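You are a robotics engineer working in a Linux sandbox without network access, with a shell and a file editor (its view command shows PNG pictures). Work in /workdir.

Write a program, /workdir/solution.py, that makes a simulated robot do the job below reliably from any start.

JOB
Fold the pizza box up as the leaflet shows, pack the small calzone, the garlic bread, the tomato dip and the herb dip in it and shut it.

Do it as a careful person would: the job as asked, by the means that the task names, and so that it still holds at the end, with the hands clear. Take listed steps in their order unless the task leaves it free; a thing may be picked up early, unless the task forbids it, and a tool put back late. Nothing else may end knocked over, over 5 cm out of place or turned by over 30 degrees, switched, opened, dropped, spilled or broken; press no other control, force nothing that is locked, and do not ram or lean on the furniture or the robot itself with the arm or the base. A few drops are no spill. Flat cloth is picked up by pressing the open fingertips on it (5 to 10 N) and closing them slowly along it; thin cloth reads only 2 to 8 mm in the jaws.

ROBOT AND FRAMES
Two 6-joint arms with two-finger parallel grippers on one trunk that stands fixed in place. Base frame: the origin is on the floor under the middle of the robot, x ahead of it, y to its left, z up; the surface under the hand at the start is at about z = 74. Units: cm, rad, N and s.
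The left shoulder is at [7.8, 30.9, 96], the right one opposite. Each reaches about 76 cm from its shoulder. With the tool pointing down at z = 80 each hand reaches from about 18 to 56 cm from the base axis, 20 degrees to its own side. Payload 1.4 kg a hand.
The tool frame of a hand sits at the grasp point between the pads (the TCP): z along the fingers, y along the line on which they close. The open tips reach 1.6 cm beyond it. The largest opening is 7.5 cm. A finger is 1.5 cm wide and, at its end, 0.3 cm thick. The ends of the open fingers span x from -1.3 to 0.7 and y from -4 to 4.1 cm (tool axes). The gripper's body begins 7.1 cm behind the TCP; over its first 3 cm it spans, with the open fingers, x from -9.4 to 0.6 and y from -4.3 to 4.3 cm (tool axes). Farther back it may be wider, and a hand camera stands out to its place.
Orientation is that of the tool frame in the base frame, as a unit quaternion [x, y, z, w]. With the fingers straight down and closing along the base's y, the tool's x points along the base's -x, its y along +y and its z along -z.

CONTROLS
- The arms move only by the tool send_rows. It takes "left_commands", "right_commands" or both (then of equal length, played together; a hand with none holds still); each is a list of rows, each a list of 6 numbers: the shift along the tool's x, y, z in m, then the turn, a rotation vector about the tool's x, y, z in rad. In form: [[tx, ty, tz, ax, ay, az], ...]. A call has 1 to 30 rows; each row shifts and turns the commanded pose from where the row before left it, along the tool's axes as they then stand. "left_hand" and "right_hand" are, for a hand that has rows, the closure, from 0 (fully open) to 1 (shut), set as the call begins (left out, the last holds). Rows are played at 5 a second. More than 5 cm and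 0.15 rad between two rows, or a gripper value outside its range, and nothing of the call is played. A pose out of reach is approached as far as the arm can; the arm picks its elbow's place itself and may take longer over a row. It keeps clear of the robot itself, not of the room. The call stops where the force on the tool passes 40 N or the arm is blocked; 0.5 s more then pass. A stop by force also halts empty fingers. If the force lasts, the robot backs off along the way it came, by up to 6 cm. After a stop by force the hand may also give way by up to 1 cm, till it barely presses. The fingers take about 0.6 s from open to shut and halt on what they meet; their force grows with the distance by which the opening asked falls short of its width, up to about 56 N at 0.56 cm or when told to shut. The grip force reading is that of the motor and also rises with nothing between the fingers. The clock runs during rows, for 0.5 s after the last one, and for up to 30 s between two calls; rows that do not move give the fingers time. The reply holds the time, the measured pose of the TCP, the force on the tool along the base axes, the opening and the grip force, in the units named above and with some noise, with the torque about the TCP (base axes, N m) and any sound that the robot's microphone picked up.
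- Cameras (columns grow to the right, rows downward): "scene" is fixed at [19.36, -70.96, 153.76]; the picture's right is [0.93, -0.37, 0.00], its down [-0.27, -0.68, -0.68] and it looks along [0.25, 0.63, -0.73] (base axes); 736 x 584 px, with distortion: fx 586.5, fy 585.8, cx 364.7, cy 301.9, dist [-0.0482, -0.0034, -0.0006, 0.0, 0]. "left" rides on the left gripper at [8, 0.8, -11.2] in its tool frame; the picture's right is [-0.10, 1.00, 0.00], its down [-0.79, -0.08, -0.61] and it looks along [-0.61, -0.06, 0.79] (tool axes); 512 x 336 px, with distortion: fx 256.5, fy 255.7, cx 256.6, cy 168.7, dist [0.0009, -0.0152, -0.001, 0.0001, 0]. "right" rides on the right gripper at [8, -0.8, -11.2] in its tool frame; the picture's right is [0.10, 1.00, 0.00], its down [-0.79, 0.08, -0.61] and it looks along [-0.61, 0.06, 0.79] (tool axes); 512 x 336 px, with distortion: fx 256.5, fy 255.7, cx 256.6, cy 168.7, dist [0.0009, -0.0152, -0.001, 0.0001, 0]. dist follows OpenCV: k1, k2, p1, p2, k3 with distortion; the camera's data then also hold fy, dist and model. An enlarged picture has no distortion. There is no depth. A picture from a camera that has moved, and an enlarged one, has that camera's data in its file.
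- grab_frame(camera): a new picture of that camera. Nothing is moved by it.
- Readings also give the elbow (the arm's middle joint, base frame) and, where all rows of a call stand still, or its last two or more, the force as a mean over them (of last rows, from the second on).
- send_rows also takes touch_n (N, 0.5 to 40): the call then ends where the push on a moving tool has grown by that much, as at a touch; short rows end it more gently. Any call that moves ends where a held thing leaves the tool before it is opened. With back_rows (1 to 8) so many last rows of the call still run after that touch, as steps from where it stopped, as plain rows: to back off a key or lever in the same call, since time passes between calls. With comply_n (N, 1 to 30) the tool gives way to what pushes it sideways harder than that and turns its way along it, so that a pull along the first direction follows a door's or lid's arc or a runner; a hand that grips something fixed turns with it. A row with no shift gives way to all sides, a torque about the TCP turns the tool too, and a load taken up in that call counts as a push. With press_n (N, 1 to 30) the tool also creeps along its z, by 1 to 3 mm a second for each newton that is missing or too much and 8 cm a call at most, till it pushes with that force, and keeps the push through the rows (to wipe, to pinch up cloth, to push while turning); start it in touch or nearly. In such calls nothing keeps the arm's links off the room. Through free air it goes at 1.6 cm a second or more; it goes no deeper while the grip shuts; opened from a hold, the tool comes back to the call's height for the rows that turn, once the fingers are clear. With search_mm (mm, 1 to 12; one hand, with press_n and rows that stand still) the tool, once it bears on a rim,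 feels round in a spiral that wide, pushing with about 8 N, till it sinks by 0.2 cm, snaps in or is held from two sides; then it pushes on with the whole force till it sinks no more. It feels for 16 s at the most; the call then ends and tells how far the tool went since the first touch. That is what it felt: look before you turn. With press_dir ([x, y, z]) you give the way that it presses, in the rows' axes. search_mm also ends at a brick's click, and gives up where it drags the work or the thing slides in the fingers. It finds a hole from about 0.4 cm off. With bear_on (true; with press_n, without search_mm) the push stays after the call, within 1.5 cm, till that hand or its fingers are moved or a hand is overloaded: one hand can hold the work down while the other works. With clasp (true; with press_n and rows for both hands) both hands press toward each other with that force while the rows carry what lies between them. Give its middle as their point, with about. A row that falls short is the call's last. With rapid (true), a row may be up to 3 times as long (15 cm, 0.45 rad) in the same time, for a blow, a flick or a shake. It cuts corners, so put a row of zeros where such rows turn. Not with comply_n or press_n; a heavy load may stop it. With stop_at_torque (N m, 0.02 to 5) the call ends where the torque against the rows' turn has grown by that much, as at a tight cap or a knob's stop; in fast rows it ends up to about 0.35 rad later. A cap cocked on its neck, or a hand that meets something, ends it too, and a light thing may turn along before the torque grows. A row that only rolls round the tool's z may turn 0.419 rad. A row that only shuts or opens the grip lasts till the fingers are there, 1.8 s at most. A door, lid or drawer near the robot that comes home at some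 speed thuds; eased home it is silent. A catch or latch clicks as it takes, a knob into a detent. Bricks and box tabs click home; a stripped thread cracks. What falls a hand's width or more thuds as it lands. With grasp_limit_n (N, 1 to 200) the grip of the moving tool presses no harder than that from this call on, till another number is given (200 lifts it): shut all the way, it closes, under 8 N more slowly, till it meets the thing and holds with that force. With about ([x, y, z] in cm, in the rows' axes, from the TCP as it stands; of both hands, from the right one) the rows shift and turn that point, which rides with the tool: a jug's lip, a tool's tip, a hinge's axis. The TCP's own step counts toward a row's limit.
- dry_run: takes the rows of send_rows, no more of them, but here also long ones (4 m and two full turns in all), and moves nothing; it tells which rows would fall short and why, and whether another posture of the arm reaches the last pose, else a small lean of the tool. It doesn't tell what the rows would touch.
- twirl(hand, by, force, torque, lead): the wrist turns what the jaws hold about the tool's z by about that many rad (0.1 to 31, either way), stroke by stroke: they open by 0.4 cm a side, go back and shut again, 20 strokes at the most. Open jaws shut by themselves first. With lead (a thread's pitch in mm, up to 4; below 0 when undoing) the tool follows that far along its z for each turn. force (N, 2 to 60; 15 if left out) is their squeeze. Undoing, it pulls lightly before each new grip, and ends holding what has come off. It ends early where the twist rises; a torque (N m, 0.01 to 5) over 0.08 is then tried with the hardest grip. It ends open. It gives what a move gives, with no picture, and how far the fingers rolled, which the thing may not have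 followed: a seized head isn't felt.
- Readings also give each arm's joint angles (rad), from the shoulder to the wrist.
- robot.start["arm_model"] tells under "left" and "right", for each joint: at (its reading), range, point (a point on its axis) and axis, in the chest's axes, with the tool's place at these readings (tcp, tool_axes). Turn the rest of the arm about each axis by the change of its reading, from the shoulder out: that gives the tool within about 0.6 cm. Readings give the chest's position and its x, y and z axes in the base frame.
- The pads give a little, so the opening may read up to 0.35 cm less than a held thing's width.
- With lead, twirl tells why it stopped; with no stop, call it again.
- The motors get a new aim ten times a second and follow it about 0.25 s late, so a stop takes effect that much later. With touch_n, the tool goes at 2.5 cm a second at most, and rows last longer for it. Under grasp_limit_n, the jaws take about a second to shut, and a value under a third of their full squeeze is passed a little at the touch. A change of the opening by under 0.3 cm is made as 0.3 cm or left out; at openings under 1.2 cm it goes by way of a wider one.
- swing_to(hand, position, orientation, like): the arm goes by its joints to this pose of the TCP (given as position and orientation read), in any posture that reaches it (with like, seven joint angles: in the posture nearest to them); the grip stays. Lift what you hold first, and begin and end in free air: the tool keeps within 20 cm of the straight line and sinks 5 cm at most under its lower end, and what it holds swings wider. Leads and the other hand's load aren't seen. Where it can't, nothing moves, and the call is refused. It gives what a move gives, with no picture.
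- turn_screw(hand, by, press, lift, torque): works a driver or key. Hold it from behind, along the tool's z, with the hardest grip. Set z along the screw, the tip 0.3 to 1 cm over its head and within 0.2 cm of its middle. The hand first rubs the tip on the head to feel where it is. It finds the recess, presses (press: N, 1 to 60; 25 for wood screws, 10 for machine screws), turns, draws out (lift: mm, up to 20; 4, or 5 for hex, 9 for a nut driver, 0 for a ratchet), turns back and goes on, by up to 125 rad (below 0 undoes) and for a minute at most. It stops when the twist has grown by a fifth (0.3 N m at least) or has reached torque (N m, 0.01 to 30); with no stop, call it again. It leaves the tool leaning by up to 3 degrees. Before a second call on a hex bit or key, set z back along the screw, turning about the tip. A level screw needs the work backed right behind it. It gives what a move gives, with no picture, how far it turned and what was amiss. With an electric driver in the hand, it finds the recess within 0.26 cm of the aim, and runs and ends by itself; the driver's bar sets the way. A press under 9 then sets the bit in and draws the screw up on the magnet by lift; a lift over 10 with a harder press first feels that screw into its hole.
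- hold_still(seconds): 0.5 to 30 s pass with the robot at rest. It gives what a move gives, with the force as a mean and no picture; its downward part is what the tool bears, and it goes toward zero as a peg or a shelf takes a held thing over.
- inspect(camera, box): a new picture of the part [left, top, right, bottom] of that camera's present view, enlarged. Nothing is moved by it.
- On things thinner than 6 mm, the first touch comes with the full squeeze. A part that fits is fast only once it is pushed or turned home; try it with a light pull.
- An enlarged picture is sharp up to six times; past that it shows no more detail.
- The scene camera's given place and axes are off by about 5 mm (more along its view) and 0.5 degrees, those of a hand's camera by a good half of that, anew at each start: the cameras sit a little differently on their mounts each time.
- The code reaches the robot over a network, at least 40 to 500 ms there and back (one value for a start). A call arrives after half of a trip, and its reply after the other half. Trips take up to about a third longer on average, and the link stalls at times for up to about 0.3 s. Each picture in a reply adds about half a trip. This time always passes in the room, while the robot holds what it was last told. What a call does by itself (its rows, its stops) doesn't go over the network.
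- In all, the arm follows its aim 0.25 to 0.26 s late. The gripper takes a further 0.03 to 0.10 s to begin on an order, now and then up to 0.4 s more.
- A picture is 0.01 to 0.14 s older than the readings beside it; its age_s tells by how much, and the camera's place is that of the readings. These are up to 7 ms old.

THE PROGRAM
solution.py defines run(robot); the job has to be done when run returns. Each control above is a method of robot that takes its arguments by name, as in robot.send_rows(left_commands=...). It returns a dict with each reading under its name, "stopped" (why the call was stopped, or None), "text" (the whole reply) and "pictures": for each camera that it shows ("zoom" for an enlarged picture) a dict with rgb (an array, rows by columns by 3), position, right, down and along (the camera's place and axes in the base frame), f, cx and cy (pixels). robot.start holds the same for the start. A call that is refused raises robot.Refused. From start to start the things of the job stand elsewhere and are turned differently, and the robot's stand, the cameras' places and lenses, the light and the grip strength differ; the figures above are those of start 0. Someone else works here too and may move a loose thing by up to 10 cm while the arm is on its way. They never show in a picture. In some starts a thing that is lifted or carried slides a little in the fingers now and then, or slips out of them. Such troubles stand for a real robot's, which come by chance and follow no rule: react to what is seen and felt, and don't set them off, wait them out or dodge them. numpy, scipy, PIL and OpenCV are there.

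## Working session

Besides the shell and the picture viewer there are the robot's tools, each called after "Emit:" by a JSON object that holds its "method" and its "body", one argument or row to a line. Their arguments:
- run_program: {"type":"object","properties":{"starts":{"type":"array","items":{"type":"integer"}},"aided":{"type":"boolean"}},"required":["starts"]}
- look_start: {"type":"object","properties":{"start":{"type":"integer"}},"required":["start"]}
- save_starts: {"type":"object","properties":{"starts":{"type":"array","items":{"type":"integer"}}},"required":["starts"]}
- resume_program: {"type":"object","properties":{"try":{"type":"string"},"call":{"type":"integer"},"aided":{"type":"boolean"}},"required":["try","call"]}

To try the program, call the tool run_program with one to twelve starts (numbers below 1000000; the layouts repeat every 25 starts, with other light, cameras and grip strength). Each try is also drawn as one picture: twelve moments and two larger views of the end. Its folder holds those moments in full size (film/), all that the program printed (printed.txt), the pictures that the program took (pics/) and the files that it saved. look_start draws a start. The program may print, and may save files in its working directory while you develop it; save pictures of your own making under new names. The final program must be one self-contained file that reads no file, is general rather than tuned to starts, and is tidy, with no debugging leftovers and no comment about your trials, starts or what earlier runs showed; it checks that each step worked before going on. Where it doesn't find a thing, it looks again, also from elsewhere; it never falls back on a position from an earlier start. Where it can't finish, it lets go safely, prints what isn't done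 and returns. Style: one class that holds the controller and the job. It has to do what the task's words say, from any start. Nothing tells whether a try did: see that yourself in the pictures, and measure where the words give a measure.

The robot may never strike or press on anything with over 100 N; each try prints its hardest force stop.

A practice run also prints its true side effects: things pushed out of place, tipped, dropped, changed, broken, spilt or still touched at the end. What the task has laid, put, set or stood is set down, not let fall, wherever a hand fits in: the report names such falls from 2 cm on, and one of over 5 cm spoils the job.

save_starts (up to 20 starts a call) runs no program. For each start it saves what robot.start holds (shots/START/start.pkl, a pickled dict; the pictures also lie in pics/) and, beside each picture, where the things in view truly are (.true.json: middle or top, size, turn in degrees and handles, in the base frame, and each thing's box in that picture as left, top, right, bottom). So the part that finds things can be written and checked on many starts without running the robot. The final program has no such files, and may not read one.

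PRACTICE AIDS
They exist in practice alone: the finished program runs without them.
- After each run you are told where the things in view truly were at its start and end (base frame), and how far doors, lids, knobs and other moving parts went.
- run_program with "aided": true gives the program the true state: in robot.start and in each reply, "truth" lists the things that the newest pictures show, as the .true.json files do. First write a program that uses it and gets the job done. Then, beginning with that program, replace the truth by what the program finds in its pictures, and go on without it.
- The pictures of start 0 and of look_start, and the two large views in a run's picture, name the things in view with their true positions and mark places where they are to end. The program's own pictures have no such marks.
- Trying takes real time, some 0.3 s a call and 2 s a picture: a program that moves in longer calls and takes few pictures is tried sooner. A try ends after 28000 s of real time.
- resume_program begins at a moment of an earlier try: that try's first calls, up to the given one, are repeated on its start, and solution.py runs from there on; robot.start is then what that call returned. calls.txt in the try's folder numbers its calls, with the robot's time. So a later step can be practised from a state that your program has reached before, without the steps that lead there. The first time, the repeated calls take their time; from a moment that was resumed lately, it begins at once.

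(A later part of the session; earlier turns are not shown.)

```bash
cd /workdir && sed -n 346,700p src/f_steps.py
```

```text
            rolled = self.folds['top'] + self.folds['inner']
            if rolled > 28:
                if .6 < self.stroke(TUCK if rolled < 75 else RETUCK) < 2.2:
                    self.seat_tabs()
                self.release(hand, 4)
                self.back_off(hand, 8)
                self.look(hand, *FRONT[:3] * (self.clicks < 2))
            elif self.folds['front'] > 42:
                self.stroke(HOOK)
                self.release(hand)
                self.back_off(hand, 6)
                self.folds['top'] = 42
                self.look(hand, 'front', 'top')
            else:
                self.raise_front()
                hinge = self.box @ self.hinge('front')
                self.follow(hand, turn(hinge[:3, 0], self.folds['front'] - 94, hinge[:3, 3]) @ self.held_at)
                self.call('hold_still', seconds=5)
                self.let_go(9)
                self.folds['front'] = 52
                self.look(hand, 'front')
        raise RuntimeError('the tabs do not click into their slots')

    def press_wall_top(self):
        """Presses the seated tabs fully home."""
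        hand = self.front_hand
        if self.arms[self.rear_hand].force.any():
            self.lift_off(self.rear_hand)
        self.rest(self.rear_hand)
        way = self.best(hand, self.press_options([(0, -9.6)], 5.3, OPEN, (90, 270), 18), FRONT)
        self.travel(hand, way.poses[0], OPEN)
        self.follow(hand, shift(.7 * UP) @ way.poses[1])
        self.settle(hand)
        self.follow(hand, way.poses[1], pace=.5)
        for newtons in (10, 18, 26):
            self.push(hand, -newtons * UP)
        self.note('top', hand, pic=True)
        self.lift_off(hand)
        self.look(hand, 'front')
        if self.folds['front'] < 80:
            raise RuntimeError('the front wall does not stay up')

    # ------------------------------------------------------------ creasing the lid

    def set_back_ears(self):
        """The back wall gets past the ears only if these stay square."""
        for name in ('left back ear', 'right back ear'):
            for attempt in self.until({name: 87}):
                self.hold_front()
                way = self.bring((39, -3, 20), lambda: self.sweep_way(name, 158))
                self.push(self.holder, -8 * UP)
                self.sweep(name, way, 10 + 5 * attempt)
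                self.folds[name] = 90
                self.look(way.hand, name)

    def raise_lid(self):
        hand = self.rear_hand
        for _ in range(3):
            if self.hinge('flap')[2, 3] > 7:
                return
            self.hold_front()
            way = self.bring((43, -17, 19), self.lift_way, aloft=True)
            self.take_aloft(way)
            moves = way.moves
            down = [nudge(way.poses[1], difference(*way.poses[1:3]) * share) for share in np.linspace(0, 1, len(moves))]
            self.together({self.holder: moves[::-1] @ self.held_at, hand: down})
            self.push(self.holder, -10 * UP)
            self.follow(hand, way.poses[3:5], [self.box[:3, :3] @ polar(0, a, 2) for a in (115, 85)])
            self.call('hold_still', seconds=5)
            self.note('up', hand, pic=True)
            self.follow(hand, way.poses[[3, 5]], 0)
            self.release(hand)
            self.follow(hand, way.poses[6])
            self.folds.update(back=20, lid=20)
            self.look(hand, 'back', 'lid')
        raise RuntimeError('the lid does not stay up')

    def fold_wings(self):
        hand = self.rear_hand
        for name, liked in ((self.far + ' wing', (43, -17, 19)), (self.near + ' wing', (44, -20, 17))):
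            for attempt in self.until({name: 81}):
                self.raise_lid()
                self.hold_front()
                way = self.bring(liked, lambda: self.wing_way(name), aloft=True)
                self.take_aloft(way)
                self.push(self.holder, -8 * UP)
                self.follow(hand, way.poses[2:5])
                self.settle(hand, .3)
                self.call('hold_still', seconds=12 + 6 * attempt)
                self.note('over', hand, pic=True)
                self.follow(hand, way.poses[5])
                self.release(hand, 4)
                self.follow(hand, way.poses[6])
                self.back_off(hand, 2)
                self.follow(self.holder, self.held_at, pace=1)
                self.folds[name] = 88
                self.look(hand, 'back', 'lid', name)

    def fold_flap(self):
        hand = self.rear_hand
        for _ in self.until({'flap': 45}):
            self.raise_lid()
            self.hold_front()
            way = self.bring((40, -12, 13), self.flap_way, aloft=True)
            self.push(self.holder, -8 * UP)
            self.travel(hand, way.poses[0], OPEN)
            self.follow(hand, way.poses[1])
            self.settle(hand, .3)
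            self.take(hand)
            self.follow(hand, way.poses[2:4])
            self.settle(hand, .3)
            self.call('hold_still', seconds=8)
            self.note('over', hand, pic=True)
            self.follow(hand, way.poses[4:7])
            self.release(hand)
            self.follow(hand, way.poses[7])
            self.folds.update(back=10, lid=20, flap=58)
            self.look(hand, *LID[:3])
        self.hold_front()
        self.bring((40, -12, 13), self.swing_way, self.cradle_way, aloft=True)
        self.let_go(6, 3)
        self.rest(hand)
        self.look(self.front_hand, 'back', 'lid')

    # ------------------------------------------------------------ packing

    def pick(self, name, hand, target):
        """Takes an item lightly, so that it can be set down at the target; returns the way there."""
        item = ITEMS[name]
        for _ in range(4):
            self.locate(name, hand)
            way = self.moving_way(name, hand, target)
            self.travel(hand, way.poses[0], OPEN)
            self.settle(hand, .25)
            again = self.spot(name, self.view(hand))
            if again is None or np.linalg.norm((again - self.places[name])[:2, 3]) > 1.3:
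                continue
            self.follow(hand, way.poses[1], pace=1)
            self.settle(hand, .2)
            width = self.pinch(hand, item.squeeze, rows=12)
            self.note('picked %.1f N' % self.reading[hand + '_finger_force'], hand)
            if item.size[1] - 2 < width < item.size[1] + 1.2:
                return way
            self.release(hand)
            self.follow(hand, way.poses[0])
        raise RuntimeError('the %s cannot be taken' % name)

    def move_item(self, name, hand, target):
        """Picks an item up and sets it down at a pose, unless it slips out on the way."""
        self.rest(OTHER[hand])
        way = self.pick(name, hand, target)
        width = self.reading[hand + '_grip_width']
        above, down = way.setting.poses
        route = np.concatenate([way.poses[1:], way.carrying.poses, [shift(0, 0, 1.2) @ down]])
        try:
            for poses in (route[1], route[2:-1], route[-1]):
                self.follow(hand, poses, pace=2.5)
                self.settle(hand, .3)
                if self.reading[hand + '_grip_width'] < width - 2:
                    self.grip(hand, OPEN)
                    return self.lift_off(hand)
            self.follow(hand, shift(0, 0, -.1) @ down, pace=.4)
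        except RuntimeError:
            reached = np.linalg.norm((route - self.pose(hand))[:, :3, 3], axis=1).argmin()
            self.holder, self.held_at = hand, route[reached::-1]
            raise
        self.settle(hand, .2)
        self.note('set', hand)
        self.release(hand, way.setting.width)
        self.follow(hand, above)
        self.set_place(name, target)

    def make_room(self):
        """Sets dips that stand where the box will be worked on aside."""
        for name in sorted((name for name in ITEMS if 'dip' in name), key=lambda name: -abs(self.places[name][1, 3])):
            for _ in range(3):
                x, y, _ = here = self.places[name][:3, 3]
                if x > 62 or abs(y) > 45:
                    break
                hand = self.side_of(name)
                spots = GRID[cv2.erode(np.uint8(self.bare_table), np.ones((19, 19))) > 0]
                spots = spots[(spots[:, 1] * np.sign(y) > 50) & (spots[:, 0] > self.table_edge + 5)
                              & (np.linalg.norm((spots - self.arms[hand].point[0])[:, :2], axis=1) < 52)]
                for solid in self.solids([name])[1:]:
                    spots = spots[block_distance(solid, spots) > 7]
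                if not len(spots):
                    break
                self.move_item(name, hand, shift(spots[np.linalg.norm(spots - here, axis=1).argmin()]))
                self.locate(name, hand)
        for hand in HANDS:
            self.rest(hand)

    def hemmed_in(self, name, hand, by):
        """Whether an item is much easier to take once another one has gone."""
        costs = [min((way.cost for way in self.rate(hand, self.grasp_options(ITEMS[name]),
                                                    self.solids(gone), self.places[name])), default=99)
                 for gone in ([name], [name, by])]
        return costs[0] > costs[1] + 3

    def pack(self, name):
        hand, item = self.side_of(name), ITEMS[name]
        if name == 'calzone' and self.hemmed_in(name, hand, 'garlic bread'):
            self.pack('garlic bread')
        for left in range(4, -1, -1):
            facing = self.box @ turn(UP, 180 * (self.front_hand == 'left'))
            target = facing @ shift(*item.place, CARD) @ turn(UP, 90)
            miss = np.linalg.inv(target) @ self.places[name]
            if np.linalg.norm(miss[:2, 3]) < 1.5 and (len(item.yaws) == 1 or abs(miss[1, 0]) < .4):
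                return
            if left:
                self.move_item(name, hand, target)
                self.look(hand)
                self.locate(name, hand)
        raise RuntimeError('the %s does not get to its place' % name)

    # ------------------------------------------------------------ shutting

    def swing_lid_over(self):
        """The rear hand swings the lid over while the front hand keeps the box from sliding."""
        front, rear = self.front_hand, self.rear_hand
        self.hold_front(2.6)
        self.push(front, -10 * UP)
        self.look(rear, *LID[:3])
        way, backward = self.swing_way(), self.box[:3, 1]
        forces = [0 * UP] * 2 + [-newtons * (backward + UP * (back > 86)) for back, *_, newtons in SWING]
        self.travel(rear, way.poses[0], 0)
        self.follow(rear, way.poses[1:7], forces[1:7], pace=1.2)
        self.call('hold_still', seconds=5)
        self.note('swung', front, pic=True)
        hinge = self.box @ self.hinge('front')
        grasp = np.linalg.inv(hinge) @ self.held_at
        self.release(front, 1.5)
        self.holder = None
        self.follow(front, [hinge @ finger_pose(vec(grasp[0, 3], -.2, 2.6), tilt, -np.degrees(np.arcsin(grasp[0, 2])),
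                                                180 * (grasp[1, 1] < 0), 4) for tilt in (5, 25, 48)], 2 * backward, 4)
        for k in range(7, 11):
            self.follow(rear, way.poses[k], forces[k], SWING[k - 2][4], pace=1.2)
        self.note('over', front, pic=True)
        self.back_off(front, 5)
        self.folds.update(back=90, lid=64)
        return way.poses[-1]

    def is_shut(self):
        return self.folds['back'] + self.folds['lid'] > 175 and self.folds['flap'] > 50

    def shut(self):
        front, rear = self.front_hand, self.rear_hand
        if self.is_shut():
            return
        self.rest(rear)
        self.look(front)
        home = self.swing_lid_over()
        self.look(front, 'lid', 'flap')
        way, backward = self.cradle_way(), self.box[:3, 1]
        self.travel(front, way.poses[0], way.widths[0])
        self.follow(front, way.poses[1], pace=.8)
        self.settle(front, .3)
        for pose, width, pace in zip(way.poses[2:], way.widths[1:], (1.5, 1.5, .8, .5)):
            self.follow(front, pose, 3 * backward - 2 * UP, width, pace)
            self.note('cradle', front, pic=True)
        self.follow(rear, home, -10 * UP - 3 * backward, pace=.8)
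        self.release(front, 6)
        self.back_off(front, 5)
        self.folds.update(lid=88, flap=90)
        self.press(self.best(front, self.press_options([(0, -7)], 5.2, 0, most=21), [*PANELS, *ITEMS]), 18)
        self.push(rear, 0)
        self.back_off(rear, 6)
        self.call('hold_still', seconds=5)
        self.lift_off(front)
        self.rest(rear)
        self.look(front, 'lid', 'flap')
        self.rest(front)
        if not self.is_shut():
            raise RuntimeError('the lid does not stay shut')

    # ------------------------------------------------------------ the whole job

    def stand_clear(self):
        """Puts down and lets go of what the hands hold, and takes them out of the way."""
        for hand in sorted(HANDS, key=lambda hand: hand == self.holder):
            moves = [functools.partial(self.release, hand, min(OPEN, self.reading[hand + '_grip_width'] + 2.5)),
                     functools.partial(self.back_off, hand, 6), functools.partial(self.rest, hand)]
            if hand == self.holder:
                moves.insert(0, functools.partial(self.follow, hand, self.held_at, 0))
            for move in moves:
                with contextlib.suppress(RuntimeError, self.robot.Refused):
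                    move()
        self.holder = None

    def steps(self):
        """What is to be done, how, and which creases that may leave at any angle."""
        sides, back_ears = ('left side', 'right side'), ('left back ear', 'right back ear')
        return [('find the box', self.calibrate, None),
                ('find the food', self.find_things, None),
                ('make room', self.make_room, None),
                ('crease the sides', self.start_sides, ('front', *sides)),
                ('raise the sides and fold the front ears in', self.raise_sides, ('front', *sides, *FRONT[3:])),
                ('fold the back ears in', self.fold_back_ears, back_ears),
                ('roll the front wall', self.roll_front, FRONT[:3]),
                ('press its tabs home', self.press_wall_top, ()),
                ('square the back ears', self.set_back_ears, back_ears),
                ('raise the lid and fold its wings in', self.fold_wings, LID),
                ('fold the flap in', self.fold_flap, LID[:3]),
                *[('pack the ' + name, functools.partial(self.pack, name), ()) for name in ITEMS],
                ('shut the box', self.shut, LID[:3])]

    def attempt(self, what, step, creases):
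        """Tries a step up to three times, each time from what the cameras then show."""
        for again in range(3):
            self.variety = 1.5 * again
            try:
                if again and creases is not None:
                    self.look(HANDS[again % 2], *creases)
                step()
                return True
            except (RuntimeError, self.robot.Refused) as trouble:
                print('Could not %s: %s.' % (what, trouble))
                self.stand_clear()
        return False

    def run(self):
        steps = self.steps()
        while steps and self.attempt(*steps[0]):
            steps.pop(0)
        print('Not done: %s.' % ', '.join(step[0] for step in steps) if steps else 'The box is packed and shut.')
```

```bash
cd /workdir && sed -n '/^def track_box/,/^def find/p' src/b_vision.py | head -50; cat dev/dry.py dev/sub.py dev/build.py; cat dev/l.sh
```

```text
def track_box(views, state, unsure, searches):
    """Finds the box, which may have been moved, and the angles of the creases that are unsure."""
    open_ = np.r_[[False] * 3, np.isin(CREASES, unsure)]
    spread, fits = np.r_[2, 2, 5, np.where(state[3:], 3, .7)], []
    for k, move in enumerate(np.random.default_rng(searches).normal(0, (5, 5, 10), (searches, 3))):
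        guess = np.r_[state[:3] + move * (k > 0), state[3:]]
        fits.append(align(views, functools.partial(box_edges, unsure=unsure), guess, spread, 40))
        if fits[-1].match > .62:
            break
    fit = max(fits, key=lambda fit: fit.score)
    spread = np.where(open_, 9, np.r_[.3, .3, 1, spread[3:]])
    for name in unsure * min(len(unsure), 2):
        chosen = np.arange(len(state)) == 3 + CREASES.index(name)
        state = np.where(open_, fit.state, np.r_[fit.state[:3], state[3:]])
        fits = [align(views, box_edges, np.where(chosen, angle, state), spread, 8)
                for angle in (*state[chosen], *range(-5, 120, 20))]
        fit = max(fits, key=lambda fit: fit.score)
    return fit
# kinematic dry run of all steps on layouts (no physics, truth instead of vision): dry.py 0 1 2
exec(open('/workdir/dev/lays.py').read())
import traceback
EDGE=[25,18,17,17,21,21,19,25,30,22,25,25,30,25,21,29,29,27,19,31,25,25,23,30,24]
EDGE[22]=30.5;EDGE[23]=25;EDGE[24]=24
LEAF=[(63.5,-8,2),(63.5,-17,13),(60.4,2,1),(61.5,-5,-4),(65,-1.5,-5),(61,4.6,3),(61,-15,8),(69,-17,13),(65.6,6.6,-10),(71.4,-6,-8),(66.7,10.5,-11),(70,2,0),(71.5,-5,5),(68.6,6,-4),(60.4,13,9),(75.7,17,9),(76.5,4.6,1),(67,-10,-8),(64.7,-15.6,1),(70.5,-15,2),(62.3,-9.7,4),(68.8,10.5,-12),(72,-9,-7),(64.3,-5,-13),(61.3,6,-1)]
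poses=json.load(open('/workdir/dev/poses.json'))
class Dry(Job):
    def P(s,*a):
        if a[0]=='place': s.out.append('%.0f,%.0f,%.0f:%s'%(*a[1],a[2][5:]))
        if a[0]=='carry': s.out.append('%s[%s]z%.0f'%(a[1][:2],a[2],a[3].max()))
    def note(s,*a,**k): pass
    def call(s,*a,**k): return {}
    def send(s,aims,**k):
        for h in aims:
            q=np.zeros(7);q[JOINTS]=s.arms[h].goal;s.reading[h+'_joint angles']=q
            s.reading[h+'_grip_width']=max(4.8 if s.item else .9,s.arms[h].width)
    def look(s,hand,*names): s.rest(hand)
    def seat_tabs(s): s.clicks=2;Job.seat_tabs(s)
    def view(s,*a): pass
    def spot(s,name,v): return s.places[name]
    def locate(s,name,hand): s.vantages(hand,[s.places[name][:3,3]],(24,34),30)
    def move_item(s,*a):
        s.item=True;r=Job.move_item(s,*a);s.item=False;return r
    def calibrate(s):
        i=s.i;b=poses[str(i)];s.box=on_table(b[0],b[1],np.degrees(b[2]));s.table_edge=EDGE[i];s.item=False
        s.bare_table=GRID[...,1]>-62
        s.things['leaflet']=block(on_table(*LEAF[i])@LEAFLET_LEAN,(-.3,-21.5,-10),(18,21.5,30))
        s.rear_hand,s.front_hand=s.near,s.far=HANDS if s.box[1,1]>0 else HANDS[::-1]
    def find_things(s):
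        T=truth(s.i);T['calzone']=T['small calzone'];T.setdefault('tomato dip',dict(centre=[60,-35],yaw=0))
        for n in ITEMS: s.set_place(n,shift(0,0,'dip' not in n)@on_table(*T[n]['centre'][:2],T[n]['yaw']))
        s.set_place('board',on_table(*(s.places['calzone']+s.places['garlic bread'])[:2,3]/2,T['calzone']['yaw']))
def make(i):
    s=Dry(SimpleNamespace(start=pickle.load(open(f"/workdir/shots/{i}/start.pkl","rb"))));s.i=i;s.out=[];return s
for i in map(int,sys.argv[1:]):
    s=Dry(SimpleNamespace(start=pickle.load(open(f'/workdir/shots/{i}/start.pkl','rb'))));s.i=i;s.out=[];t=time.time()
    try:
        for w,st,_ in s.steps(): st()
    except Exception:
        tb=traceback.format_exc().split('\n');s.out.append('FAIL '+' '.join([l.split(' in ')[-1] for l in tb if 'File' in l][1:])+' '+tb[-2][-60:])
    print(i,*s.out,'%.0fs'%(time.time()-t),flush=True)
def sub(p,*pairs):
    p='/workdir/'+p;s=open(p).read()
    for a,b in zip(pairs[::2],pairs[1::2]):
        assert s.count(a)==1,(a,s.count(a));s=s.replace(a,b)
    open(p,'w').write(s)
def put(p,start,end,text):
    p='/workdir/'+p;s=open(p).read();a=s.index(start);b=s.index(end,a+1) if end else len(s)
    open(p,'w').write(s[:a]+text+s[b:])
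# usage: build.py LASTSTEP [rundir-prefix mark]...
import sys,glob,pickle,base64,zlib
src=''.join(open(f).read() for f in sorted(glob.glob('/workdir/src/[a-y]_*.py')))
state=[]
for r,mark in zip(sys.argv[2::2],sys.argv[3::2]):
    d=sorted(glob.glob('/workdir/runs/%s*'%r))[0];m=pickle.loads(pickle.load(open(d+'/marks.pkl','rb'))[mark])
    m['reading']={k:v for k,v in m['reading'].items() if k not in('pictures','truth')}
    state.append(base64.b64encode(zlib.compress(pickle.dumps(m))).decode());print(d.split('/')[-1],'call',m['calls'])
open('/workdir/solution.py','w').write(src+'\nLAST=%r\n'%sys.argv[1]+open('/workdir/dev/dev.py').read()+'\nSTATE=%r\n'%state)
#!/bin/bash
# l.sh RUN [lines]: log tails without the routine lines
cd /workdir; for d in runs/$1*; do echo "## $d"; grep -v '^flaws\|^scene\|^spot\|^  edge\|^carry' $d/log.txt | tail -${2:-8} | cut -c1-${3:-200}; done
```

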